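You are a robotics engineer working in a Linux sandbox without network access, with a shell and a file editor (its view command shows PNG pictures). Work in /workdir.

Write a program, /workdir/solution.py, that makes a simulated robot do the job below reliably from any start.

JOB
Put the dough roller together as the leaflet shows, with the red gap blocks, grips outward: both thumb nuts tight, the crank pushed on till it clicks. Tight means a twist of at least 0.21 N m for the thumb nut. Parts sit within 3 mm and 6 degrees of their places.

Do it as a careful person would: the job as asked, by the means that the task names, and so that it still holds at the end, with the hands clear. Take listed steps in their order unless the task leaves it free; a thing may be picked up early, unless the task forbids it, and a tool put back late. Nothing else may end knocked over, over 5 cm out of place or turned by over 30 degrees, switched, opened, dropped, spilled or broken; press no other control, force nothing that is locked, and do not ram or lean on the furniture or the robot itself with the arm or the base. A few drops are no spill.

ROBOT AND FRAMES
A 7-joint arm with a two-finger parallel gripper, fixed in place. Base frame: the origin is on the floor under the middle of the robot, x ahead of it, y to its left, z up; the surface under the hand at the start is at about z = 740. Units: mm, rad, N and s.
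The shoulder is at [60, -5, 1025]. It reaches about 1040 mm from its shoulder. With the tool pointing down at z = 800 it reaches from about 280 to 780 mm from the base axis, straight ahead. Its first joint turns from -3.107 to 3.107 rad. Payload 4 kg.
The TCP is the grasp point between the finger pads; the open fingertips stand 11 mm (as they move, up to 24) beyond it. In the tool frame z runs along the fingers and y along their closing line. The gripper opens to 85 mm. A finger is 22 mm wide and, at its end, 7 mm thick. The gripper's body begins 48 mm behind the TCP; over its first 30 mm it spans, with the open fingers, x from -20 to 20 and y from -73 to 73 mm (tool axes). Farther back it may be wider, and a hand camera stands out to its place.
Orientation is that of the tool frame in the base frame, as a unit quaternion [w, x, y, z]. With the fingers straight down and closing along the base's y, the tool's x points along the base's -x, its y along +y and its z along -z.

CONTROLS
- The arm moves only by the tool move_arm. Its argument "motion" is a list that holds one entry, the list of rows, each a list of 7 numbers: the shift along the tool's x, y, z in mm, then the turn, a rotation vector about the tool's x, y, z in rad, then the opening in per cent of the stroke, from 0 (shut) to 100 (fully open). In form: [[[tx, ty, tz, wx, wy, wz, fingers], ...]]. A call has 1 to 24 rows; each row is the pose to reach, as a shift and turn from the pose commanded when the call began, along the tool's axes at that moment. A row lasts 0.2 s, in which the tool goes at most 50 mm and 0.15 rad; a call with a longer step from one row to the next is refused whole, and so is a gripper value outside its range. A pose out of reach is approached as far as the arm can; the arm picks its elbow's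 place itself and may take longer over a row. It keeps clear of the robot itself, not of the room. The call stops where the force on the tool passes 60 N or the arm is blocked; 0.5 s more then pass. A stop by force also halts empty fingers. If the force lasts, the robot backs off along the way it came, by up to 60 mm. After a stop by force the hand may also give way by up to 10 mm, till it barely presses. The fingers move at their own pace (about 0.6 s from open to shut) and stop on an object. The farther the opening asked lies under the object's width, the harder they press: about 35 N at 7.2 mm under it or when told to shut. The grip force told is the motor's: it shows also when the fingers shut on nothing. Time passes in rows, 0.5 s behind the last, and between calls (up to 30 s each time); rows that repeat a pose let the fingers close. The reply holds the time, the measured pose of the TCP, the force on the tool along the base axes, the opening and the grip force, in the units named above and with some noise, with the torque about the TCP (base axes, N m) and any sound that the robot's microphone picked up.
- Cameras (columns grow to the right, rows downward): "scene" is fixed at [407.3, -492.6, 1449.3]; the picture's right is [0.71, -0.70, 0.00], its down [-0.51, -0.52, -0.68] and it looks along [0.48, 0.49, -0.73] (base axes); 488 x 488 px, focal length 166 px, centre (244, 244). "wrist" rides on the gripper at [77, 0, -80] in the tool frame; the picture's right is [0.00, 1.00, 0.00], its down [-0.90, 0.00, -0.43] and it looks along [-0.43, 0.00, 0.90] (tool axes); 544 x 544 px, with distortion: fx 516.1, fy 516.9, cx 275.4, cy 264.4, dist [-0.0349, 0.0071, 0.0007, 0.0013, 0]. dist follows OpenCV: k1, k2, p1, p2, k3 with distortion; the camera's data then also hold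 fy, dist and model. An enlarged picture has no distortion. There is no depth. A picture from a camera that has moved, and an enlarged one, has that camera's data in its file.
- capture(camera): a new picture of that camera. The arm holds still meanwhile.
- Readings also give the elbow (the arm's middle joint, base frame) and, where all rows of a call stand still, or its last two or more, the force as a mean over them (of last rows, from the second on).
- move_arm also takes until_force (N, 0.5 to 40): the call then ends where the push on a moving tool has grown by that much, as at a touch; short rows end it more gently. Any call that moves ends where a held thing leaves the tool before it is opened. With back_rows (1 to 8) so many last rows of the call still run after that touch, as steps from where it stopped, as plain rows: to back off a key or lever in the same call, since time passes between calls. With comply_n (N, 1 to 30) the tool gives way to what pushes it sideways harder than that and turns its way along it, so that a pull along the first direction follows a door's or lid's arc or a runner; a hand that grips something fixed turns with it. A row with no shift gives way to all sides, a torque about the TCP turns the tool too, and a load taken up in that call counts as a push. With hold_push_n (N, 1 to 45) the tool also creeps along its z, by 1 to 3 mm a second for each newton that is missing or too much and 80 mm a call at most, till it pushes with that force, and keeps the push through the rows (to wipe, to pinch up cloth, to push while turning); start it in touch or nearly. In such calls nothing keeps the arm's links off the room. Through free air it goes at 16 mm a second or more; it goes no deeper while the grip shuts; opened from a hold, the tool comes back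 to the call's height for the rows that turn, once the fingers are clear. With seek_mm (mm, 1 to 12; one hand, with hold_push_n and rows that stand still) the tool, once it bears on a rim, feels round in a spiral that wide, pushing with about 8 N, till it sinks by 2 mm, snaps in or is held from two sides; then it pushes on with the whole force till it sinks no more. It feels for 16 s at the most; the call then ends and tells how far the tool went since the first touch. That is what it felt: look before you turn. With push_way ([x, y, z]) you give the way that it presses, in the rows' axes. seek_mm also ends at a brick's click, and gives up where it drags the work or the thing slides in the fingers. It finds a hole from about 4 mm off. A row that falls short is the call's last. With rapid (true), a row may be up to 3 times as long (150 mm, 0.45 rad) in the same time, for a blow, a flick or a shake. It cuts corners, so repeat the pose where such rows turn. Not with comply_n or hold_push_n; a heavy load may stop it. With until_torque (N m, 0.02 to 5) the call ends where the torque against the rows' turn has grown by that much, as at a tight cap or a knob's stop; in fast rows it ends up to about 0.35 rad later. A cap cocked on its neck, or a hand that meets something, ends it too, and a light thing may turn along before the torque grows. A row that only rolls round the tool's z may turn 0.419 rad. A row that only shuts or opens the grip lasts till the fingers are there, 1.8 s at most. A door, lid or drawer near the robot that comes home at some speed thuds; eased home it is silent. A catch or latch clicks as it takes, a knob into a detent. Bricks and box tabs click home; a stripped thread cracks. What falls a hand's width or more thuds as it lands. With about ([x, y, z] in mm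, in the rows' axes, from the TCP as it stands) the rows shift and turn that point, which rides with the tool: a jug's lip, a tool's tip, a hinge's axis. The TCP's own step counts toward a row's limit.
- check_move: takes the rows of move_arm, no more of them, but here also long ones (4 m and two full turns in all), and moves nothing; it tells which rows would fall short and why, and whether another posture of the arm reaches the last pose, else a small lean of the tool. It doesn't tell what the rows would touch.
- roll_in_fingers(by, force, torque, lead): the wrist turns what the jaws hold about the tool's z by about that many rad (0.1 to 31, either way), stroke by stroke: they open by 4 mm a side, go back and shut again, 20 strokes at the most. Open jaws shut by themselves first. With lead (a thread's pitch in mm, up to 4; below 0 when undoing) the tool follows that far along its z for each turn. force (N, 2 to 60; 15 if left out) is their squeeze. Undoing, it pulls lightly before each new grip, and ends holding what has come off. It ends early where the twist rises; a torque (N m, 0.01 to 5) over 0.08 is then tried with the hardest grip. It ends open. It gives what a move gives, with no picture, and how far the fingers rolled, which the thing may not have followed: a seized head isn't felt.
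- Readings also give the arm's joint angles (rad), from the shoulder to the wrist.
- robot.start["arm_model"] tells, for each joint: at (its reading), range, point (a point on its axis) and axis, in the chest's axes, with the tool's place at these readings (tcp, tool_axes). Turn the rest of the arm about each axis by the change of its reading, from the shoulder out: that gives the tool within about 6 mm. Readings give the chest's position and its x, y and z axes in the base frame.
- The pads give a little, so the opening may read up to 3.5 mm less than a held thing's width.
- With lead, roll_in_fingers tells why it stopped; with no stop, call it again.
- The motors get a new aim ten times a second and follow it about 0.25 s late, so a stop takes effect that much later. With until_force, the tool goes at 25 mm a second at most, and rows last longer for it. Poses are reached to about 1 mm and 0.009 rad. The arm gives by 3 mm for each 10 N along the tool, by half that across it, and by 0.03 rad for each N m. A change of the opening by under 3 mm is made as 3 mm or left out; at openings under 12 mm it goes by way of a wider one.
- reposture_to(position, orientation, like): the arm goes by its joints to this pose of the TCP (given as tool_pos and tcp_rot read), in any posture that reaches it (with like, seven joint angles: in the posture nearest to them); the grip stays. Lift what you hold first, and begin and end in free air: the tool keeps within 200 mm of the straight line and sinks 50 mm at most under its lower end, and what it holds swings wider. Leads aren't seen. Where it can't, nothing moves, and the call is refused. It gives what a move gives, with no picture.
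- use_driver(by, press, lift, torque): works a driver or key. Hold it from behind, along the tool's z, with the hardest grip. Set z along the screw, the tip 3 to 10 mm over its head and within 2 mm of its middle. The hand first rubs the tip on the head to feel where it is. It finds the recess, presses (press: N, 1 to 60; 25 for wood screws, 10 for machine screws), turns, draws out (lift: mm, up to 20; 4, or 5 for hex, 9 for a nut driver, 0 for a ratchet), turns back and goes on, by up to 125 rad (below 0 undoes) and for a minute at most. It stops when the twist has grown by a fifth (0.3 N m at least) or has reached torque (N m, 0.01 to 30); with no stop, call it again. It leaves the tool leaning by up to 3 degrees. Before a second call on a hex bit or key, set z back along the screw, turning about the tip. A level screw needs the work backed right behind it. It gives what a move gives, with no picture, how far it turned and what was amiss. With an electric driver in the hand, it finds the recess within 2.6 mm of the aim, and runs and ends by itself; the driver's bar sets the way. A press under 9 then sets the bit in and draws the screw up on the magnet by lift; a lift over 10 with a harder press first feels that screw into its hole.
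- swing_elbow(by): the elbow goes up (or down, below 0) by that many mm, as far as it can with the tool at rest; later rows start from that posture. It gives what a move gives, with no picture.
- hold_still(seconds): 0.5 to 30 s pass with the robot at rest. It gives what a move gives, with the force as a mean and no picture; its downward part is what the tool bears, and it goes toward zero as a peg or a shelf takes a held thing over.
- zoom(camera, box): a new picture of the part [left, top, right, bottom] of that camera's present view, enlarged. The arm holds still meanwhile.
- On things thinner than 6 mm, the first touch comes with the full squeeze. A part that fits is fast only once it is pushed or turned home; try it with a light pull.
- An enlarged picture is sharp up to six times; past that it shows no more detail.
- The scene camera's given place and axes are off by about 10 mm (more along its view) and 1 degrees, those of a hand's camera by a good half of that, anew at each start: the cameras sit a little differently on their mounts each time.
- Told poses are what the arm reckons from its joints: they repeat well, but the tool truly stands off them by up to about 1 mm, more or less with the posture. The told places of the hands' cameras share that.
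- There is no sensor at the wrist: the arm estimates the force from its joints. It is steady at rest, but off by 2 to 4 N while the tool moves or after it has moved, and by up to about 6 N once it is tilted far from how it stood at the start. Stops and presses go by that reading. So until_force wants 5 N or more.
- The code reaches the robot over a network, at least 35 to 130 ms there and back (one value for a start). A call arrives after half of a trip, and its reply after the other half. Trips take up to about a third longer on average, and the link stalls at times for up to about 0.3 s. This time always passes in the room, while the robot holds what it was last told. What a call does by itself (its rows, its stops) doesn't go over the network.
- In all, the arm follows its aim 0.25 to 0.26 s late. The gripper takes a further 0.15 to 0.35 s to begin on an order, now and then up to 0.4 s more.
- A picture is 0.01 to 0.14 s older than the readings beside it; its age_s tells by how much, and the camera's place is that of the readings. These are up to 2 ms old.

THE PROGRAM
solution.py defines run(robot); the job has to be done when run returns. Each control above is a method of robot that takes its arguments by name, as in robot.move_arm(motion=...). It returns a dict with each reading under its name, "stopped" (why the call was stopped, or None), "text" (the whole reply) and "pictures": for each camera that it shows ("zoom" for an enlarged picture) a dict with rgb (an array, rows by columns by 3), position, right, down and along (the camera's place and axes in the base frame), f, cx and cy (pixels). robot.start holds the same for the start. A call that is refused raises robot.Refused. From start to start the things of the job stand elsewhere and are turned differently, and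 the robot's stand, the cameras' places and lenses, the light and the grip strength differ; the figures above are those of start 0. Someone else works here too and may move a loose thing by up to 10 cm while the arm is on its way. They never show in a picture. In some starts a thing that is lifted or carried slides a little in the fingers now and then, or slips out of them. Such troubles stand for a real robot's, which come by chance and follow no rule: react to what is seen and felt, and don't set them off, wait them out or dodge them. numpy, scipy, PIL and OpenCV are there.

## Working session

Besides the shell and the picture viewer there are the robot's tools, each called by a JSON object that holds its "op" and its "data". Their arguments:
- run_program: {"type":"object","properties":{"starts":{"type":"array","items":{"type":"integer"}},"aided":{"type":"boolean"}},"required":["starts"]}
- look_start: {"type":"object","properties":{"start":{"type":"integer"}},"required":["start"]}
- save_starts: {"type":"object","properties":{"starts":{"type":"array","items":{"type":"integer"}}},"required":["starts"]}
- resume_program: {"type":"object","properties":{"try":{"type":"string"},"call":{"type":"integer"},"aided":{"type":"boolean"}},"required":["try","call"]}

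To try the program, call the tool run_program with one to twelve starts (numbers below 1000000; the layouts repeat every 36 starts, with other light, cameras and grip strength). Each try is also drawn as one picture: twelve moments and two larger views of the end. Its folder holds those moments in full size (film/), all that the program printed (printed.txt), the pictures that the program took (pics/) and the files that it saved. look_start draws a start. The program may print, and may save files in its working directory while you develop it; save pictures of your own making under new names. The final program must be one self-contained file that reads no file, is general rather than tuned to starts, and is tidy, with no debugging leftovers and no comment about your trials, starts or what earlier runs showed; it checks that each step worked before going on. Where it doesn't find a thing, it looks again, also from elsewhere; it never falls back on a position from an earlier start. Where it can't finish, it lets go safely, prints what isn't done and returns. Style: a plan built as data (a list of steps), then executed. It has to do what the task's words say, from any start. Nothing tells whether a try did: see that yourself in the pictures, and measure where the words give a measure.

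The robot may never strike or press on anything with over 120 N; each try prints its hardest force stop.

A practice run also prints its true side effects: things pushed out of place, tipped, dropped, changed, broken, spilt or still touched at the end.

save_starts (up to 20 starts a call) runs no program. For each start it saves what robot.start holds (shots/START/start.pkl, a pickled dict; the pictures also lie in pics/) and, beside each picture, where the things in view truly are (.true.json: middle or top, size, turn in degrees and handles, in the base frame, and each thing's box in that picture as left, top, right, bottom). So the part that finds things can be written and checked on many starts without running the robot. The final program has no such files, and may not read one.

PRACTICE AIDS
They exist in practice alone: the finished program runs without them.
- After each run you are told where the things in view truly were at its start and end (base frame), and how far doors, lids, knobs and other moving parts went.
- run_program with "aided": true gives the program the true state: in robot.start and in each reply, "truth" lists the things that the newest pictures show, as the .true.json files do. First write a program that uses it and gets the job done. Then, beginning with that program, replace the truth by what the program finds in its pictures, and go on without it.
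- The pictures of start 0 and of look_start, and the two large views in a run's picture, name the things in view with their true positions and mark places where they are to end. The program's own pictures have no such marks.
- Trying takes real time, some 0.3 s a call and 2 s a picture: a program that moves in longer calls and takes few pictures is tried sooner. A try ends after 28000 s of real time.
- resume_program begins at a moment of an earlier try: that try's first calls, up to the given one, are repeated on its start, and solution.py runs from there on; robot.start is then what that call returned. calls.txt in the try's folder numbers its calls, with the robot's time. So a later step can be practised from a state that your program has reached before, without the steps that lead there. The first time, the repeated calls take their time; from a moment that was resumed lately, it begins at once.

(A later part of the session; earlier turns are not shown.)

```bash
cd /workdir && cat src/i_work.py src/j_plan.py; cat dev/hooks.py; cat dev/plan.py dev/log.sh dev/ed.py
```

```text
# ---------------------------------------------------------------- handling the parts

NUDGES = [(0, 0), (1.3, 0), (-1.3, 0), (0, 1.4), (0, -1.4), (2.5, 1), (-2.5, -1), (-1, 2.5), (1, -2.5)]
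THREAD_PITCH, NUT_TORQUE = 1.25, 0.36


class Carrier(Scout):
    """Picks parts up, keeps track of them in the fingers, and puts them down."""

    def seat_spots(self, step):
        frame = self.bench.frame.pose
        way = frame[:3, :3] @ step.way
        return [Spot(shift(way * early) @ frame @ seat, way, step.mouth - early, early / 2, step.lean, early)
                for seat in step.seats for early in step.early]

    def plan_carry(self, thing, step):
        """A grasp, how to take the part with it, where to bring it, and whether that is its seat."""
        bench, arm = self.bench, self.arm
        planner = Planner(bench, thing, self.seat_spots(step))
        for _ in range(120):
            choice = planner.first_carry()
            if choice is None:
                break
            number, site = choice
            grasp, pick, put = planner.grasps[number], planner.holds[0][number], planner.holds[site][number]
            lifted, poised = (shift(hold.spot.way * hold.spot.mouth) @ hold.tool for hold in (pick, put))
            there = self.route(pick.back)
            way = None if there is None else sum(there, []) + [pick.tool, lifted]
            if way is None or not arm.reaches(way):
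                planner.holds[0][number] = None
                continue
            routes = bench.routes(lifted, roll_of(lifted), poised, grasp.width, (thing, inv(grasp.tool)))
            if any(arm.reaches(way + sum(legs, []) + [put.tool]) for legs in itertools.islice(routes, 3)):
                note("plan", thing.name, "site", site, "width", grasp.width, "cost", float(grasp.cost), pick.cost, put.cost, "lean", lean_of(pick.tool), lean_of(put.tool), "roll", roll_of(pick.tool), roll_of(put.tool), "early", put.spot.early, "open", pick.opening, put.opening, "tries", _)  # dev
                return grasp, pick, put, site == 1
            planner.holds[site][number] = None
        raise Trouble(f"no way was found to carry the {thing.name}")

    def take_hold(self, thing, grasp, hold):
        arm, others = self.arm, self.bench.others(thing)
        if not self.travel(hold.back):
            raise Trouble(f"the hand can't get to the {thing.name}")
        view = self.look(thing.middle, thing.shape.radius + 20)
        T = fit([view], thing.shape, thing.pose, others, (3, 2, 1.2, 0.8, 0.6), near(thing.pose, 1, 1.5))
        score = merit([view], thing.kind, T, others)
        note("before grasp", score, offset(thing.pose, T))  # dev
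        show([view], [(thing.shape, T)], others)  # dev
        if score < 0.25 and view.shows(thing.shape, thing.pose, others):
            raise Trouble(f"the {thing.name} is no longer where it was")
        change = T @ inv(thing.pose) if score >= 0.25 else np.eye(4)
        thing.pose, tool, back = change @ thing.pose, change @ hold.tool, change @ hold.back
        arm.asked = hold.opening
        arm.go(back)
        arm.grip(hold.opening)
        if arm.follow([tool], 8, until_force=9) and gap(arm.tool, tool)[0] > 2:
            arm.go(back)
            raise Trouble(f"the hand met something on its way to the {thing.name}")
        arm.grip(0)
        note("gripped", arm.opening, arm.reply["finger_force"], arm.force)  # dev
        self.load, self.width = (thing, inv(arm.tool) @ thing.pose), grasp.width
        if not self.holding() or arm.opening > grasp.width + 1.5:
            self.let_go(hold)
            raise Trouble(f"the fingers missed the {thing.name}")

    def holding(self):
        return self.load is not None and self.arm.opening > max(self.width - 8, self.width / 2)

    def lift(self, spot):
        arm = self.arm
        if arm.follow([shift(spot.way * spot.mouth) @ arm.aim], 12, until_force=22) or not self.holding():
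            raise Trouble(f"the {self.load[0].name} didn't come along")
        note("lifted", arm.opening, arm.force)  # dev

    def measure_load(self, view):
        """Finds how the part sits in the fingers now, also if it has slid in them."""
        (thing, held), tool = self.load, self.arm.tool
        shape, others = thing.shape, self.bench.others(thing)
        if not self.holding():
            raise Trouble(f"the {thing.name} has slipped out")

        def settled(T, reaches):
            T = fit([view], shape, T, others, reaches, near(T, (3, 1, 3), (3, 6, 2), tool))
            return merit([view], thing.kind, T, others), T

        best = settled(tool @ held, (4, 2.5, 1.5, 1, 0.6))
        note("in hand", best[0], offset(held, inv(tool) @ best[1]))  # dev
        if best[0] < 0.6:
            slid = best_of(settled(T, (2.5, 1.5, 1, 0.6)) for T in search_in_hand(view, thing.kind, held))
            note("slid?", slid[0], offset(held, inv(tool) @ slid[1]))  # dev
            best = slid if slid[0] > best[0] + 0.08 else best
        if best[0] > 0.25:
            self.load, thing.pose = (thing, inv(tool) @ best[1]), best[1]

    def hold_for(self, spots):
        """The best way to bring the part, as it sits in the fingers, to any of the spots, or None."""
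        thing, held = self.load
        return best_hold(self.bench, thing, twinned(thing, spots), Grasp(inv(held), self.width, 0))

    def poise(self, hold, step=None):
        """Brings the held part just before its spot, set right by pictures; gives the hold as it stands then."""
        arm, bench, thing = self.arm, self.bench, self.load[0]
        for _ in range(3):
            spot, before = hold.spot, bench.frame.pose
            if not self.travel(shift(spot.way * spot.mouth) @ hold.tool):
                break
            view = self.look()
            self.measure_load(view)
            if step is not None and self.measure_frame([view]):
                change = bench.frame.pose @ inv(before)
                spot = spot._replace(part=change @ spot.part, way=change[:3, :3] @ spot.way)
            show([view], [(thing.shape, thing.pose), (FRAME, bench.frame.pose)], bench.others(bench.frame))  # dev
            tool = spot.part @ inv(self.load[1])
            if max(gap(tool, hold.tool)) < 4:
                return hold._replace(spot=spot)
            hold = self.hold_for([spot] if step is None else self.seat_spots(step))
            note("new hold", None if hold is None else hold.cost)  # dev
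            if hold is None:
                break
        raise Trouble(f"the {thing.name} can't be brought to its place")

    def short_of(self, spot):
        """How far (mm) the held part still is from the spot, along its way."""
        return ((self.arm.tool @ self.load[1])[:3, 3] - spot.part[:3, 3]) @ spot.way

    def feed_in(self, spot, force, beyond):
        """Moves the held part along its way till it bears on something; gives how far it is from the spot."""
        self.arm.follow([shift(-spot.way * beyond) @ spot.part @ inv(self.load[1])], 5, until_force=force)
        note("fed in", self.short_of(spot), self.arm.force, self.arm.reply["stopped"])  # dev
        if not self.holding():
            raise Trouble(f"the {self.load[0].name} has slipped out")
        return self.short_of(spot)

    def let_go(self, hold):
        arm, (thing, held) = self.arm, self.load
        thing.pose, self.load = arm.tool @ held, None
        arm.grip(hold.opening)
        arm.follow([shift(hold.back[:3, 3] - hold.tool[:3, 3]) @ arm.aim], 15)
        self.open_wide()

    def open_wide(self):
        if self.arm.asked < STROKE and self.bench.hand_room(self.arm.tool, STROKE) > 4:
            self.arm.grip(STROKE)

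    def put_down(self, hold):
        hold = self.poise(hold)
        self.feed_in(hold.spot, 7, 1)
        self.let_go(hold)

    def free_hand(self):
        """After trouble: puts a held part down in a free place, and opens the fingers clear of things."""
        arm, bench = self.arm, self.bench
        if self.holding():
            thing = self.load[0]
            try:
                hold = self.hold_for(parking_spots(bench, thing)) or self.hold_for([self.origin])
                if hold is not None:
                    self.put_down(hold)
            except Trouble:
                pass
        if self.holding():
            arm.follow([shift(0, 0, TABLE - lowest(thing.shape, arm.tool @ self.load[1])) @ arm.aim], 8, until_force=7)
            self.let_go(Hold(0, None, arm.aim, arm.opening + 10, arm.aim @ shift(0, 0, -50)))
        elif self.load is not None:
            thing, held = self.load
            thing.pose, self.load = arm.tool @ held, None
            thing.pose = shift(0, 0, TABLE + 10 - lowest(thing.shape, thing.pose)) @ thing.pose
            arm.grip(self.width + 8)
            arm.follow([within_reach(shift(0, 0, 40) @ arm.aim)], 15, until_force=15)
        self.open_wide()


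class Fitter(Carrier):
    """Builds the parts in. Each of the skills `lower`, `screw_on` and `push_on` begins with the part before its seat."""

    def enter(self, hold, step, force):
        """Feeds the held part in till its guides have it, feeling round if it bears on a rim; gives the spot so found."""
        arm, frame = self.arm, self.bench.frame.pose[:3, :3]
        across = frame @ (np.c_[X, Y] if step.way[2] else np.c_[Z, Y])
        for nudge in NUDGES:
            spot = hold.spot._replace(part=shift(across @ nudge) @ hold.spot.part)
            if self.short_of(spot) + spot.early > step.guided:
                arm.go(shift(spot.way * spot.mouth) @ spot.part @ inv(self.load[1]), mm=10)
            short = self.feed_in(spot, force, 0 if spot.early else 2.5)
            if short + spot.early < step.guided:
                return spot
            arm.go(shift(spot.way * (spot.mouth - short)) @ arm.aim, mm=10)
            self.measure_load(self.look())
        raise Trouble(f"the {self.load[0].name} doesn't go in")

    def lower(self, hold, step):
        spot = self.enter(hold, step, 9)
        if self.short_of(spot) > 3:
            self.feed_in(spot, 12, 0)
        self.let_go(hold)

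    def screw_on(self, hold, step):
        arm, nut = self.arm, self.load[0]
        spot = self.enter(hold, step, 7)
        for _ in range(6):
            short = self.short_of(spot)
            reply = arm.take(self.robot.roll_in_fingers(by=31, force=20, torque=NUT_TORQUE, lead=THREAD_PITCH))
            note("rolled", self.short_of(spot), reply["text"])  # dev
            if reply["stopped"] or self.short_of(spot) > short - 0.3:
                break
        nut.fast = "torque asked" in (reply["stopped"] or "")
        self.let_go(hold)

    def push_on(self, hold, step):
        arm, crank = self.arm, self.load[0]
        arm.heard.clear()
        spot = self.enter(hold, step, 10)
        for force, beyond in ((20, 3), (30, 6), (30, 9)):
            if not arm.heard:
                self.feed_in(spot, force, beyond)
        note("pushed", arm.heard)  # dev
        crank.fast = any("snap" in sound or "click" in sound for sound in arm.heard)
        arm.follow([shift(spot.way * max(self.short_of(spot), 0)) @ spot.part @ inv(self.load[1])], 3)
        self.let_go(hold)

    def misfit(self, thing, step):
        """How far (mm) the part is from its seat: along the way in, and else (with 2 degrees of lean for a mm)."""
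        T = inv(self.bench.frame.pose) @ thing.pose
        misfits = []
        for seat in step.seats:
            off = T[:3, 3] - seat[:3, 3]
            lean = min(angle(T[:3, :3] @ step.axis, (seat @ twin)[:3, :3] @ step.axis) for twin in HANDLING[thing.name].twins)
            misfits.append((max(np.linalg.norm(np.cross(off, step.way)), lean / 2), off @ step.way))
        across, along = min(misfits)
        return along, across

    def look_at_seat(self, thing, step):
        """Measures the part if it sits in its seat or on the way into it; tells whether it does."""
        bench = self.bench
        views = self.views_of(thing, 2, 300, 140)
        if not self.measure_frame(views):
            self.follow_frame()
        frame, others = bench.frame.pose, bench.others(thing)
        guesses = [frame @ shift(step.way * out) @ seat for seat in step.seats for out in range(0, step.mouth, 6)]
        poses = [fit(views, thing.shape, T, others, (4, 2, 1.2, 0.8), near(T, 5, 8)) for T in guesses]
        score, T = best_of((merit(views, thing.kind, T, others), T) for T in poses)
        if score > 0.33:
            thing.pose = T
        note("at seat?", thing.name, score, *map(float, self.misfit(thing, step)))  # dev
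        show(views, [(thing.shape, thing.pose), (FRAME, frame)], bench.others(bench.frame))  # dev
        return score > 0.33

    def sits(self, thing, step):
        along, across = self.misfit(thing, step)
        return abs(along) < 2.6 and across < 2.8 and (thing.fast or step.finish is Fitter.lower)

    def advance(self, thing, step):
        """Takes the part to its seat and fits it, or to a place from where it can be taken better."""
        along, across = self.misfit(thing, step)
        if along < step.guided and across < 2.8 and step.finish is not Fitter.lower:
            spots = twinned(thing, [Spot(thing.pose, self.bench.frame.pose[:3, :3] @ step.way, 0, 0, step.lean)])
            holds = [(grasp, best_hold(self.bench, thing, spots, grasp)) for grasp in grasps_of(thing.name)]
            holds = [(grasp, hold) for grasp, hold in holds if hold is not None]
            if holds:
                grasp, hold = min(holds, key=lambda pair: pair[0].cost + pair[1].cost)
                self.take_hold(thing, grasp, hold)
                seat = hold.spot._replace(part=shift(-hold.spot.way * along) @ thing.pose, mouth=step.mouth)
                self.origin = hold.spot
                return step.finish(self, hold._replace(spot=seat), step)
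        grasp, pick, put, to_seat = self.plan_carry(thing, step)
        thing.pose, self.origin = pick.spot.part, pick.spot
        self.take_hold(thing, grasp, pick)
        self.lift(pick.spot)
        if to_seat:
            step.finish(self, self.poise(put, step), step)
        else:
            self.put_down(put)

    def build_in(self, step):
        """Does one step of the plan, and sees that the part sits."""
        bench = self.bench
        loose = [thing for thing in bench.named(step.part) if thing.seat is None]
        if not loose:
            loose = [Thing(KINDS[step.part], shift(0, 0, 200) @ bench.frame.pose)]
            self.find_again(loose[0])
            bench.things += loose
        thing = min(loose, key=lambda thing: np.linalg.norm(thing.middle - bench.frame.middle))
        complaint = f"the {step.part} doesn't sit"
        for _ in range(9):
            try:
                along, across = self.misfit(thing, step)
                if not (across < 25 and along < step.mouth + 25 and self.look_at_seat(thing, step)):
                    self.inspect(thing)
                if self.sits(thing, step):
                    thing.seat = inv(bench.frame.pose) @ thing.pose
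                    return
                self.advance(thing, step)
            except Trouble as trouble:
                note("TROUBLE", trouble, self.arm.tool)  # dev
                complaint = str(trouble)
                self.free_hand()
        raise Trouble(complaint)


# ---------------------------------------------------------------- the plan

# seats: the part's right poses in the frame's axes; axis: its own axis whose lean tells whether it sits square;
# it goes in against `way` by the skill `finish`, from `mouth` mm out, and its guides have it from `guided` mm on;
# early: how far before the seat it may be let go to slide home; lean: the most that the tool may lean
Step = namedtuple("Step", "title part seats axis finish mouth guided way early lean", defaults=(Z, (0,), 80))
ENDS = ((1, "crank side"), (-1, "other side"))
PLAN = [
    Step("steel roller into the slots", "steel roller", [shift(0, SLOT_Y, STEEL_Z)], X, Fitter.lower, 74, 30),
    *(Step(f"red gap block into its slot, grip outward, {end}", "red block",
           [shift(side * 81.6, SLOT_Y, BLOCK_Z) @ turn(Z, 90 - 90 * side)], unit([1, 0, 1]), Fitter.lower, 61, 44,
           early=(0, 10, 20, 30, 40)) for side, end in ENDS),
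    Step("wooden roller into the slots", "wooden roller", [shift(0, SLOT_Y, WOOD_Z)], X, Fitter.lower, 34, 12),
    Step("bridge onto the studs", "bridge", [shift(0, SLOT_Y, CHEEK_TOP)], Z, Fitter.lower, 29, 11),
    *(Step(f"thumb nut tight on its stud, {end}", "thumb nut", [shift(side * CHEEK_X, SLOT_Y - side * STUD_Y, 130)], Z,
           Fitter.screw_on, 21, 11, lean=7) for side, end in ENDS),
    Step("feed table into its sockets", "feed table", [shift(0, SOCKET_Y, 14)], Z, Fitter.lower, 23, 11),
    Step("crank pushed on till it clicks", "crank", [shift(107.7, SLOT_Y, STEEL_Z) @ twin for twin in spun(X, 15)], X,
         Fitter.push_on, 23, 11, way=X),
]


def run(robot):
    worker, left = Fitter(robot), list(PLAN)
    try:
        if not restore(worker, left):  # dev
            worker.take_stock()
        while left:
            keep(worker, left)  # dev
            worker.build_in(left[0])
            left.pop(0)
    except (Trouble, robot.Refused) as trouble:
        print(f"Stopped: {trouble}. Not done: {'; '.join(step.title for step in left)}.")


# ---- dev hooks
import pickle as _pickle, time as _time, traceback as _tb
_LOG=[]; _IMS=[]; _VIEWS=[]; _N=[0,0.0]
np.set_printoptions(precision=2,suppress=True,linewidth=250)
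def _f(a):
    if isinstance(a,np.ndarray) and a.shape==(4,4): return f'<{a[0,3]:.1f} {a[1,3]:.1f} {a[2,3]:.1f} yaw{heading(a[:3,0]):.0f} tilt{angle(a[:3,2],Z):.0f}>'
    if isinstance(a,np.ndarray) and a.shape==(6,): return '['+' '.join(f'{v:.1f}' for v in a[:3])+' | '+' '.join(f'{v:.1f}' for v in np.degrees(a[3:]))+']'
    if isinstance(a,np.ndarray): return '['+' '.join(f'{v:.1f}' for v in a.ravel())+']'
    if isinstance(a,float): return f'{a:.2f}'
    return str(a)
def note(*a):
    _LOG.append(f'{_N[0]:4d} {_N[1]:5.0f}s c{_time.process_time():.0f} '+' '.join(_f(x) for x in a))
def show(views,things,others=()):
    for v in views:
        im=np.ascontiguousarray(v.rgb).copy()
        for k,(shape,T) in enumerate(things):
            m=Match(v,shape,T,[o for o in others if o[0] is not shape or np.abs(o[1]-T).max()>8],1)
            for p in m.pixels: cv2.circle(im,tuple(np.round(p*8).astype(int)),7,(255,0,255) if k==0 else (255,255,0),-1,cv2.LINE_AA,3)
        cv2.imwrite(f'ov{v.call:04d}.jpg',im[:,:,::-1])
def keep(w,left):
    note('STEP',left[0].title)
    _pickle.dump(dict(left=len(left),top=np.packbits(w.bench.top),mount=w.camera.mount,table=w.camera.table,cam=(w.camera.on_tool,w.camera.f,w.camera.centre,w.camera.size),things=[(t.name,t.pose,t.seat) for t in w.bench.things]),open(f'state{_N[0]:04d}.pkl','wb'))
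def restore(w,left):
    if not _STATE: return False
    import base64; s=_pickle.loads(base64.b64decode(_STATE))
    del left[:len(left)-s['left']]
    w.bench.top=np.unpackbits(s['top'])[:GRID[...,0].size].reshape(GRID.shape[:2])>0
    w.camera.mount[:]=s['mount']; w.camera.table[:]=s['table']; w.camera.on_tool,w.camera.f,w.camera.centre,w.camera.size=s['cam']
    for n,T,seat in s['things']:
        t=Thing(KINDS[n],T); t.seat=seat; w.bench.things.append(t)
    w.arm.asked=w.arm.opening
    return True
_look=Scout.look
def _look2(self,*a,**k):
    v=_look(self,*a,**k); v.call=_N[0]
    return v
Scout.look=_look2
_vinit=View.__init__
def _vinit2(self,picture,camera,tool,opening):
    _vinit(self,picture,camera,tool,opening)
    _VIEWS.append(dict(call=_N[0],pic={**picture,'rgb':cv2.imencode('.png',np.ascontiguousarray(picture['rgb']))[1]},tool=tool,opening=opening))
View.__init__=_vinit2
class _Spy:
    def __init__(s,r):
        s._r=r; s.start=r.start; s.Refused=r.Refused; s.calls=[]
        if _STATE:
            s.start=dict(r.start); s.start.setdefault('pictures',{})
            if 'tool_pos' not in s.start: s.start=r.hold_still(seconds=0.5)
            s.start={**s.start,'pictures':{'wrist':dict(right=X,down=Y,along=Z,position=X,f=1,cx=1,cy=1,rgb=[0])}}
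    def __getattr__(s,n):
        f=getattr(s._r,n)
        def g(**k):
            try: r=f(**k)
            except s.Refused as e:
                note('REFUSED',n,e); raise
            _N[0]+=1; _N[1]=r.get('time_s',_N[1])
            s.calls.append(f"{_N[0]} {n} { {a:b for a,b in k.items() if a!='motion'} } {r['text'] if n!='zoom' else ''}".replace('\n',' | '))
            if 'heard' in r['text']: note('SOUND',[l for l in r['text'].split('\n') if 'heard' in l])
            return r
        return g
_run=run
def run(robot):
    spy=_Spy(robot)
    try: _run(spy)
    except Exception:
        note('CRASH',_tb.format_exc()); print(_tb.format_exc()[-600:])
    finally:
        open('log.txt','w').write('\n'.join(_LOG)+'\n'); open('replies.txt','w').write('\n'.join(spy.calls)+'\n'); _pickle.dump(_VIEWS,open('views.pkl','wb'))
import sys; sys.path.insert(0,'/workdir/dev')
from data import *
G=src(); globals().update(G)
def bench_of(f):
    s=pickle.load(open(f,'rb')); b=Bench()
    b.top=np.unpackbits(s['top'])[:GRID[...,0].size].reshape(GRID.shape[:2])>0
    for n,T,seat in s['things']:
        t=Thing(KINDS[n],T); t.seat=seat; b.things.append(t)
    return b
def worker(b):
    w=Fitter.__new__(Fitter); w.bench=b; w.load=None; return w
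#!/bin/bash
# log.sh run [from-line-pattern]
d=$(ls -d /workdir/runs/$1* | head -1)
grep -v " stock " $d/log.txt | sed 's/stopped in row.*as far along as the tool got/UF/' | grep -v "^time_s\|^tool_pos\|^tcp_rot\|^joint\|^elbow\|^chest\|^wrist_force\|^mean force\|^moment\|^gripper_w\|^finger_f\|^strokes" | cut -c1-${W:-200}
def sub(f,a,b,n=1):
    f='/workdir/src/'+f; s=open(f).read(); assert a in s,(f,a); open(f,'w').write(s.replace(a,b,n))
def cut(f,a,b,new):
    f='/workdir/src/'+f; s=open(f).read(); i=s.index(a); j=s.index(b,i) if b else len(s); open(f,'w').write(s[:i]+new+s[j:])
```

```bash
cd /workdir && ls runs | tail -30 && W=180 dev/log.sh 019_start9 | head -120
```

```text
012_start4
012_start5
012_start6
012_start7
012_start8
012_start9
013_start13
013_start15
013_start16
013_start21
013_start24
013_start26
013_start34
014_start4
015_start4
016_start9
017_start10
017_start3
018_start10
018_start11
018_start13
018_start3
019_start0
019_start1
019_start13
019_start15
019_start2
019_start32
019_start4
019_start9
  32    49s c12 calibrated [-0.1 2.6 -3.0 | -0.3 0.1 0.0] 0.68
  32    49s c47 STEP steel roller into the slots
  38    85s c48 inspect steel roller 0.63 <536.2 419.5 767.5 yaw-92 tilt0>
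  41    85s c50 plan steel roller site 1 width 36 cost 0.50 3.00 4.54 lean 0.05 9.99 roll 46.50 81.54 early 0 open 54 54 tries 0
  44    90s c50 before grasp 0.62 [0.2 -0.0 0.1 | -0.1 0.0 -0.1]
  48    97s c50 gripped 35.60 35.60 [-0.4 -0.7 2.2]
  49    98s c50 lifted 35.60 [-0.6 0.6 -3.8]
  54   104s c50 in hand 0.88 [-0.1 -0.6 -0.5 | 0.0 -0.1 -0.1]
  54   104s c50 frame 0.71 [0.1 -0.1 -0.1 | 0.0 -0.0 0.0]
  56   109s c51 fed in -0.51 [-1.5 0.8 0.8] None
  65   119s c51 frame 0.68 [0.1 -0.1 -0.3 | 0.0 0.0 -0.0]
  65   119s c51 at seat? steel roller 0.78 0.42 0.36
  65   119s c51 STEP red gap block into its slot, grip outward, crank side
  71   125s c54 inspect red block 0.84 <645.9 -80.9 749.6 yaw-111 tilt1>
  74   125s c56 plan red block site 1 width 14 cost 0.00 4.28 3.41 lean 18.86 20.04 roll -91.35 -78.30 early 0 open 32 32 tries 0
  78   136s c56 before grasp 0.88 [0.5 0.1 0.3 | -0.2 0.3 -0.1]
  82   142s c56 TROUBLE the hand met something on its way to the red block <631.5 -119.0 839.8 yaw-111 tilt162>
  89   148s c58 inspect red block 0.84 <628.2 -102.9 750.1 yaw-110 tilt1>
  92   148s c60 plan red block site 1 width 32 cost 15.00 13.93 10.24 lean 0.85 0.04 roll -10.10 -0.20 early 10 open 41 50 tries 0
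  95   154s c60 before grasp 0.86 [-0.0 -0.2 -0.0 | 0.2 0.1 -0.1]
  99   160s c60 gripped 32.40 36.00 [1.1 -0.4 2.5]
 100   162s c60 lifted 32.40 [0.5 0.9 1.2]
 105   166s c61 in hand 0.82 [-0.3 0.2 0.2 | 0.6 -0.1 0.1]
 105   166s c61 frame 0.70 [0.0 0.2 0.1 | -0.0 0.0 0.1]
 107   170s c61 fed in -0.79 [0.7 -0.7 2.6] None
 117   184s c61 frame 0.68 [-0.1 0.1 -0.0 | 0.0 0.0 -0.1]
 117   184s c61 at seat? red block 0.79 -0.05 1.61
 117   184s c61 STEP red gap block into its slot, grip outward, other side
 123   191s c64 inspect red block 0.84 <513.4 -237.3 749.9 yaw-170 tilt1>
 126   191s c66 plan red block site 1 width 14 cost 0.00 3.23 5.10 lean 9.57 9.95 roll 43.48 -111.18 early 0 open 32 32 tries 0
 129   198s c66 before grasp 0.89 [0.3 0.1 -0.0 | -0.1 0.2 0.1]
 133   204s c66 gripped 14.00 35.80 [-0.4 0.6 -0.2]
 134   206s c66 lifted 14.00 [1.7 -0.1 1.9]
 139   212s c66 in hand 0.86 [0.8 0.3 0.3 | 0.5 -0.0 0.1]
 139   212s c66 frame 0.81 [0.1 -0.8 0.0 | 0.0 0.0 -0.3]
 141   217s c66 fed in -0.96 [2.7 -1.0 4.6] None
 150   230s c67 frame 0.71 [0.2 0.6 -0.1 | -0.0 0.0 0.3]
 150   230s c67 at seat? red block 0.64 -0.36 0.71
 150   230s c67 STEP wooden roller into the slots
 156   237s c68 inspect wooden roller 0.70 <611.5 416.3 767.4 yaw88 tilt0>
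 159   237s c72 plan wooden roller site 1 width 36 cost 0.50 3.00 2.20 lean 0.05 0.10 roll 50.80 82.33 early 0 open 54 54 tries 0
 162   244s c72 before grasp 0.72 [-0.7 -0.1 -0.0 | -0.0 0.0 -0.0]
 166   251s c72 gripped 35.60 35.70 [1.5 -0.2 1.6]
 167   252s c72 lifted 35.60 [1.2 -0.6 -0.6]
 172   258s c73 in hand 0.24 [0.1 -0.1 0.1 | -0.0 -0.0 -0.7]
 172   258s c73 slid? 0.50 [-3.7 -0.2 -10.7 | 0.0 -2.0 -0.5]
 172   258s c73 frame 0.76 [-0.3 0.2 -0.1 | -0.0 -0.0 -0.0]
 172   258s c73 new hold 3.07
 177   261s c73 in hand 0.53 [0.5 0.0 -0.4 | -0.0 0.8 0.1]
 177   261s c73 slid? 0.56 [8.6 0.2 -1.5 | 0.0 -1.1 -0.2]
 177   261s c73 frame 0.74 [-0.1 -0.1 0.1 | -0.0 -0.0 -0.1]
 179   264s c74 fed in 25.32 [-0.3 -0.3 -0.2] UF
 181   265s c74 in hand 0.45 [1.0 -0.1 0.2 | -0.0 1.5 -0.9]
 181   265s c74 slid? 0.53 [2.3 -0.1 0.8 | -0.1 3.1 -1.0]
 183   268s c74 fed in 11.24 [1.0 1.1 0.3] UF
 184   270s c74 fed in 11.23 [3.9 1.4 0.5] UF
 194   282s c74 frame 0.74 [0.4 -0.1 0.2 | 0.0 -0.0 0.0]
 194   282s c74 at seat? wooden roller 0.65 0.61 0.46
 194   282s c74 STEP bridge onto the studs
 200   288s c76 inspect bridge 0.68 <731.4 -163.4 764.6 yaw-89 tilt0>
 203   288s c78 plan bridge site 1 width 13.80 cost 0.00 3.10 3.22 lean 0.20 0.10 roll -75.77 82.31 early 0 open 31.80 31.80 tries 0
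 206   296s c78 before grasp 0.76 [0.2 -0.2 0.1 | 0.5 0.0 0.1]
 210   303s c78 gripped 13.60 35.30 [-0.5 0.6 0.3]
 211   304s c78 lifted 13.60 [0.1 -0.6 -0.9]
 217   313s c78 in hand 0.32 [-0.3 0.3 0.4 | 0.3 -1.3 0.6]
 217   313s c78 slid? 0.32 [-1.7 0.0 5.9 | 0.2 -3.2 -0.2]
 217   313s c78 frame 0.72 [-0.4 -0.0 -0.1 | -0.0 0.0 -0.0]
 219   316s c79 fed in 10.24 [-3.3 0.0 2.3] UF
 220   318s c79 fed in 10.02 [-2.9 0.5 1.8] UF
 229   328s c79 frame 0.72 [0.5 0.0 0.3 | -0.0 -0.0 0.0]
 229   328s c79 at seat? bridge 0.75 -0.20 0.43
 229   328s c79 STEP thumb nut tight on its stud, crank side
 235   334s c80 inspect thumb nut 0.85 <557.0 -114.1 750.2 yaw-51 tilt2>
 238   334s c84 plan thumb nut site 1 width 29.50 cost 0.00 3.00 2.00 lean 0.20 0.08 roll -38.06 9.19 early 0 open 47.50 47.50 tries 0
 241   344s c85 before grasp 0.84 [0.0 -0.1 -0.0 | 0.0 0.0 -0.0]
 245   351s c85 gripped 29.60 35.70 [1.0 0.6 0.4]
 246   352s c85 lifted 29.60 [2.1 0.4 0.6]
 251   357s c85 in hand 0.32 [0.1 -0.0 0.0 | -0.1 0.1 0.0]
 251   357s c85 slid? 0.45 [-12.7 -0.2 14.4 | -0.3 -9.1 0.0]
 251   357s c85 frame 0.47 [-0.2 0.2 -0.0 | -0.0 -0.0 0.0]
 251   357s c85 new hold None
 251   357s c85 TROUBLE the thumb nut can't be brought to its place <660.3 9.1 923.0 yaw10 tilt180>
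 256   364s c85 in hand 0.31 [0.1 -0.0 0.1 | -0.1 -0.1 -0.0]
 256   364s c86 slid? 0.43 [4.8 -0.1 -7.8 | -0.2 -15.1 -0.0]
 256   364s c86 new hold 3.46
 261   367s c86 in hand 0.43 [-0.2 -0.1 -0.0 | -0.1 0.0 -0.0]
 261   367s c86 slid? 0.41 [13.8 -0.2 -13.0 | -0.2 29.8 -0.0]
 262   369s c86 fed in 0.85 [-0.6 -0.9 2.6] None
 271   378s c87 inspect thumb nut 0.83 <467.4 332.9 740.6 yaw-125 tilt1>
 274   378s c90 plan thumb nut site 1 width 29.50 cost 0.00 3.18 2.00 lean 1.34 0.08 roll -42.88 9.21 early 0 open 47.50 47.50 tries 0
 277   386s c90 before grasp 0.54 [0.2 -0.1 -0.1 | 0.0 0.1 -0.0]
 281   392s c90 gripped 28.80 35.10 [0.5 -0.4 3.2]
 282   395s c90 lifted 28.80 [-1.1 0.9 0.9]
 285   400s c90 TROUBLE stopped in row 18: the held thing left the tool <659.7 9.6 943.1 yaw10 tilt180>
 294   411s c90 frame 0.67 [-0.1 0.2 -0.1 | 0.0 0.0 0.0]
 294   411s c90 at seat? thumb nut 0.07 -119.98 1.05
 300   416s c91 inspect thumb nut 0.12 <678.2 2.9 756.4 yaw12 tilt93>
 310   429s c92 find again thumb nut 0 None
 310   429s c96 find askew thumb nut 0.75 <631.1 112.7 759.5 yaw36 tilt41>
 317   442s c97 inspect thumb nut 0.74 <630.4 111.9 759.5 yaw40 tilt41>
 320   442s c136 plan thumb nut site 20 width 29.50 cost 13.00 12.01 3.00 lean 37.48 20.00 roll -46.46 37.60 early 2 open 47.50 47.50 tries 0
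 323   475s c136 before grasp 0.75 [0.2 0.0 0.1 | -0.0 0.0 0.0]
 327   482s c136 gripped 30.00 35.60 [-0.3 0.2 -0.3]
 328   483s c136 lifted 30.00 [0.3 -1.0 -0.2]
 332   490s c136 TROUBLE stopped in row 5: the held thing left the tool <421.2 363.0 806.6 yaw67 tilt160>
 341   501s c137 inspect thumb nut 0.41 <436.1 334.0 753.1 yaw-28 tilt91>
 344   501s c177 plan thumb nut site 12 width 29.50 cost 7.00 15.47 10.73 lean 41.87 50.00 roll -141.86 -58.59 early 2 open 47.50 47.50 tries 0
 347   534s c178 before grasp 0.23 [-0.0 -0.0 -0.1 | 0.0 -0.0 -0.0]
 347   534s c178 TROUBLE the thumb nut is no longer where it was <416.6 276.6 809.3 yaw-126 tilt138>
 353   541s c179 inspect thumb nut 0.90 <444.0 329.2 754.7 yaw-30 tilt90>
 356   541s c220 plan thumb nut site 12 width 29.50 cost 7.00 12.14 10.73 lean 40.78 50.00 roll -145.23 -58.59 early 2 open 47.50 47.50 tries 0
 359   576s c220 before grasp 0.69 [0.2 0.0 0.3 | -0.1 0.1 0.1]
 363   584s c220 gripped 29.60 36.10 [-1.8 -1.0 0.6]
 364   585s c220 lifted 29.60 [-2.9 -1.9 -3.0]
 370   599s c220 in hand 0.54 [0.5 0.2 0.3 | 0.2 -0.3 0.1]
 370   599s c221 slid? 0.54 [3.2 0.2 5.1 | 0.3 21.1 0.1]
 371   600s c221 fed in -1.10 [-0.9 -1.0 0.0] None
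 380   612s c222 inspect thumb nut 0.86 <365.7 425.9 740.1 yaw-138 tilt0>
 383   612s c225 plan thumb nut site 1 width 29.50 cost 0.00 3.02 2.00 lean 0.86 0.12 roll -49.32 9.24 early 0 open 47.50 47.50 tries 0
 386   619s c225 before grasp 0.65 [0.1 0.0 -0.0 | -0.0 0.0 0.0]
```

View /workdir/start0/pics/000_scene.png

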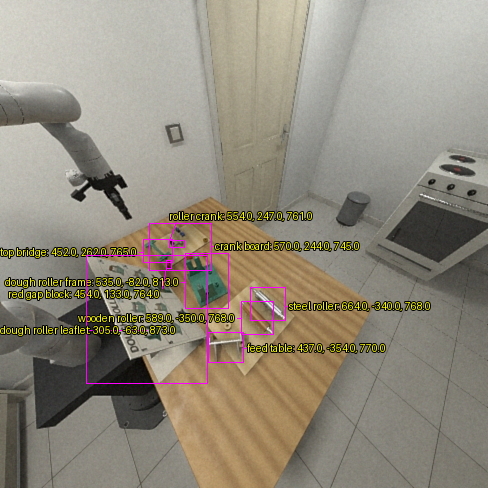

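```bash
cd /workdir && grep -E "^(15[7-9]|16[0-9]|17[0-3]) " runs/019_start9/replies.txt | cut -c1-420; ls runs/019_start9 | head -80 | tr '\n' ' '; cat dev/data.py dev/mont.py
```

```text
157 check_move {} every row is in reach
158 check_move {} every row is in reach
159 check_move {} every row is in reach
160 check_move {} every row is in reach
161 move_arm {} time_s: 243.9 | tool_pos: [610.2, 416.7, 835.6] | tcp_rot: [0.001, 0.718, 0.696, 0.002] | wrist_force: [-0.1, 0.8, 1.9] | moment: [-0.15, 0.07, -0.1] | gripper_width: 85.2 | finger_force: 0.1 | joint angles: [0.67, 1.127, 0.084, 0.635, -0.075, 1.377, 0.92] | elbow: [362.0, 231.9, 1205.0] | joints allow a turn about the tool's z of: [4.189, -2.269] | chest position: [0.1, -0.0, 1024.7] | chest axes: [[
162 zoom {'camera': 'wrist', 'box': [0.0, 0.0, 544.0, 544.0]} 
163 move_arm {} time_s: 245.2 | tool_pos: [609.3, 416.0, 834.4] | tcp_rot: [0.001, 0.719, 0.695, 0.001] | wrist_force: [-0.5, 0.0, 1.5] | moment: [0.04, -0.09, -0.15] | gripper_width: 54.4 | finger_force: 0.1 | joint angles: [0.67, 1.126, 0.084, 0.642, -0.075, 1.372, 0.918] | elbow: [360.8, 231.9, 1206.1] | joints allow a turn about the tool's z of: [4.189, -2.269] | chest position: [0.1, -0.0, 1024.7] | chest axes: 
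164 move_arm {} time_s: 246.2 | tool_pos: [609.3, 416.0, 834.5] | tcp_rot: [0.001, 0.719, 0.695, 0.001] | wrist_force: [-0.6, 0.0, 1.4] | mean force: [-0.49, 0.08, 1.55] | moment: [0.03, -0.09, -0.16] | gripper_width: 54.4 | finger_force: 0.0 | joint angles: [0.67, 1.126, 0.084, 0.642, -0.075, 1.372, 0.918] | elbow: [360.8, 231.9, 1206.1] | joints allow a turn about the tool's z of: [4.189, -2.269] | chest position: 
165 move_arm {'until_force': 9} time_s: 249.0 | tool_pos: [609.0, 416.7, 779.6] | tcp_rot: [0.001, 0.719, 0.695, 0.001] | wrist_force: [0.9, -0.7, 2.2] | moment: [0.22, 0.21, 0.01] | gripper_width: 54.4 | finger_force: 0.2 | joint angles: [0.672, 1.178, 0.077, 0.703, -0.073, 1.258, 0.918] | elbow: [368.0, 237.9, 1184.8] | joints allow a turn about the tool's z of: [4.189, -2.269] | chest position: [0.1, -0.0, 1024.7]
166 move_arm {} time_s: 250.9 | tool_pos: [609.4, 416.2, 779.6] | tcp_rot: [0.001, 0.719, 0.695, 0.001] | wrist_force: [1.5, -0.2, 1.6] | mean force: [1.15, -0.49, 1.94] | moment: [0.05, 0.23, 0.06] | gripper_width: 35.6 | finger_force: 35.7 | joint angles: [0.67, 1.18, 0.079, 0.702, -0.073, 1.26, 0.918] | elbow: [368.0, 237.9, 1184.8] | joints allow a turn about the tool's z of: [4.189, -2.269] | chest position: [0.
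167 move_arm {'until_force': 22} time_s: 252.3 | tool_pos: [609.4, 416.3, 799.7] | tcp_rot: [0.002, 0.719, 0.695, 0.001] | wrist_force: [1.2, -0.6, -0.6] | moment: [0.13, 0.2, -0.32] | gripper_width: 35.6 | finger_force: 35.5 | joint angles: [0.681, 1.159, 0.112, 0.684, -0.103, 1.302, 0.929] | elbow: [363.0, 237.8, 1193.0] | joints allow a turn about the tool's z of: [4.189, -2.269] | chest position: [0.1, -0.0, 1024
168 check_move {} every row is in reach
169 move_arm {} time_s: 253.3 | tool_pos: [609.0, 416.2, 811.0] | tcp_rot: [0.001, 0.719, 0.695, 0.0] | wrist_force: [0.5, -0.5, -1.1] | moment: [0.16, 0.08, -0.09] | gripper_width: 35.6 | finger_force: 35.8 | joint angles: [0.679, 1.147, 0.11, 0.672, -0.101, 1.325, 0.927] | elbow: [362.1, 237.0, 1198.1] | joints allow a turn about the tool's z of: [4.189, -2.269] | chest position: [0.2, -0.0, 1024.7] | chest axes: [
170 move_arm {} time_s: 257.1 | tool_pos: [675.3, 85.5, 937.9] | tcp_rot: [0.002, 0.705, 0.709, 0.002] | wrist_force: [0.6, -1.1, 0.4] | moment: [0.22, 0.26, -0.09] | gripper_width: 35.6 | finger_force: 35.4 | joint angles: [0.168, 0.831, 0.077, 0.935, -0.058, 1.372, 1.471] | elbow: [366.7, 47.0, 1308.1] | joints allow a turn about the tool's z of: [4.887, -1.745] | chest position: [0.1, -0.0, 1024.7] | chest axes: [
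171 move_arm {} time_s: 258.2 | tool_pos: [675.5, 85.8, 886.5] | tcp_rot: [0.001, 0.705, 0.709, 0.002] | wrist_force: [1.9, -0.4, -1.7] | moment: [0.03, 0.29, -0.13] | gripper_width: 35.6 | finger_force: 35.6 | joint angles: [0.166, 0.869, 0.068, 1.026, -0.056, 1.243, 1.471] | elbow: [378.0, 47.9, 1296.1] | joints allow a turn about the tool's z of: [5.061, -1.92] | chest position: [0.2, -0.0, 1024.7] | chest axes: [
172 zoom {'camera': 'wrist', 'box': [0.0, 0.0, 544.0, 544.0]} 
173 check_move {} every row is in reach
calls.txt film film.png log.txt ov0035.jpg ov0038.jpg ov0044.jpg ov0054.jpg ov0062.jpg ov0065.jpg ov0068.jpg ov0071.jpg ov0078.jpg ov0086.jpg ov0089.jpg ov0095.jpg ov0105.jpg ov0113.jpg ov0117.jpg ov0120.jpg ov0123.jpg ov0129.jpg ov0139.jpg ov0147.jpg ov0150.jpg ov0153.jpg ov0156.jpg ov0162.jpg ov0172.jpg ov0177.jpg ov0190.jpg ov0194.jpg ov0197.jpg ov0200.jpg ov0206.jpg ov0217.jpg ov0226.jpg ov0229.jpg ov0232.jpg ov0235.jpg ov0241.jpg ov0251.jpg ov0256.jpg ov0261.jpg ov0268.jpg ov0271.jpg ov0277.jpg ov0291.jpg ov0294.jpg ov0313.jpg ov0317.jpg ov0323.jpg ov0338.jpg ov0341.jpg ov0347.jpg ov0350.jpg ov0353.jpg ov0359.jpg ov0370.jpg ov0377.jpg ov0380.jpg ov0386.jpg ov0397.jpg ov0408.jpg ov0411.jpg ov0414.jpg ov0417.jpg ov0423.jpg ov0433.jpg ov0444.jpg ov0447.jpg ov0450.jpg ov0453.jpg ov0459.jpg ov0469.jpg ov0476.jpg ov0479.jpg ov0485.jpg ov0496.jpg ov0512.jpg import pickle,glob,sys,os
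os.environ['OMP_NUM_THREADS']='1'
import numpy as np, cv2
def starts():
    out={}
    for f in sorted(glob.glob('/workdir/runs/01[1-3]_start*/data.pkl')): out[int(f.split('start')[1].split('/')[0])]=f
    return out
def load(s):
    d=pickle.load(open(starts()[s],'rb'))
    for e in d['log']: e['pic']['rgb']=cv2.imdecode(e['pic']['rgb'],1)
    return d
def save(name,ims,cols,size=None):
    ims=[cv2.resize(i,(size,size),interpolation=cv2.INTER_AREA) if size else i for i in ims]
    ims=[np.dstack([i]*3) if i.ndim==2 else i for i in ims]
    while len(ims)%cols: ims.append(np.zeros_like(ims[0]))
    cv2.imwrite(name,np.vstack([np.hstack(ims[i:i+cols]) for i in range(0,len(ims),cols)])[:,:,::-1])
def src(*names):
    g={}
    for n in names or sorted(os.path.basename(f) for f in glob.glob('/workdir/src/*.py')):
        f=glob.glob(f'/workdir/src/{n}*')[0]; exec(compile(open(f).read(),f,'exec'),g)
    return g
def draw(G,view,things,scale=1,others=(),own=False,im=None):
    im=cv2.resize(np.ascontiguousarray(view.rgb),None,fx=scale,fy=scale,interpolation=cv2.INTER_CUBIC) if im is None else im
    for shape,T in things:
        m=G['Match'](view,shape,T,others,1,own)
        for p,b in zip(m.pixels,m.bounding):
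            p=(p+0.5)*scale-0.5
            cv2.circle(im,tuple(np.round(p*8).astype(int)),8,(255,0,255) if b else (0,255,255),-1,cv2.LINE_AA,3)
    return im
def run_views(G,run):
    d=glob.glob(f'/workdir/runs/{run}*')[0]; L=pickle.load(open(d+'/views.pkl','rb'))
    for e in L: e['pic']['rgb']=cv2.imdecode(e['pic']['rgb'],1)
    cam=G['Camera'](L[0]['pic'],L[0]['tool']); st=sorted(glob.glob(d+'/state*.pkl'))
    if st:
        s=pickle.load(open(st[0],'rb')); cam.mount[:]=s['mount']; cam.table[:]=s['table']; cam.on_tool,cam.f,cam.centre,cam.size=s['cam']
    return {e['call']:G['View'](e['pic'],cam,e['tool'],e['opening']) for e in L},cam,[pickle.load(open(f,'rb')) for f in st]
import sys, numpy as np, cv2
# mont.py out cols size [r] files
out=sys.argv[1]; cols=int(sys.argv[2]); size=int(sys.argv[3]); fs=sys.argv[4:]
rot=fs[0]=='r'
if rot: fs=fs[1:]
ims=[]
for f in fs:
    im=cv2.imread(f)
    if rot: im=im[::-1,::-1].copy()
    im=cv2.resize(im,(size,size),interpolation=cv2.INTER_AREA if size<im.shape[0] else cv2.INTER_CUBIC)
    lab=f.split('/'); lab=(lab[-3][-8:] if len(lab)>2 else '')+' '+lab[-1][:-4]
    cv2.putText(im,lab,(3,14),0,0.45,(255,0,255),1); ims.append(im)
while len(ims)%cols: ims.append(np.zeros_like(ims[0]))
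cv2.imwrite(out,np.vstack([np.hstack(ims[i:i+cols]) for i in range(0,len(ims),cols)]))
```

```bash
cd /workdir && python dev/mont.py /tmp/m.jpg 3 500 runs/019_start9/ov0162.jpg runs/019_start9/ov0172.jpg runs/019_start9/ov0177.jpg runs/019_start9/ov0217.jpg runs/019_start9/ov0251.jpg runs/019_start9/ov0054.jpg
```

```text
(no output)
```

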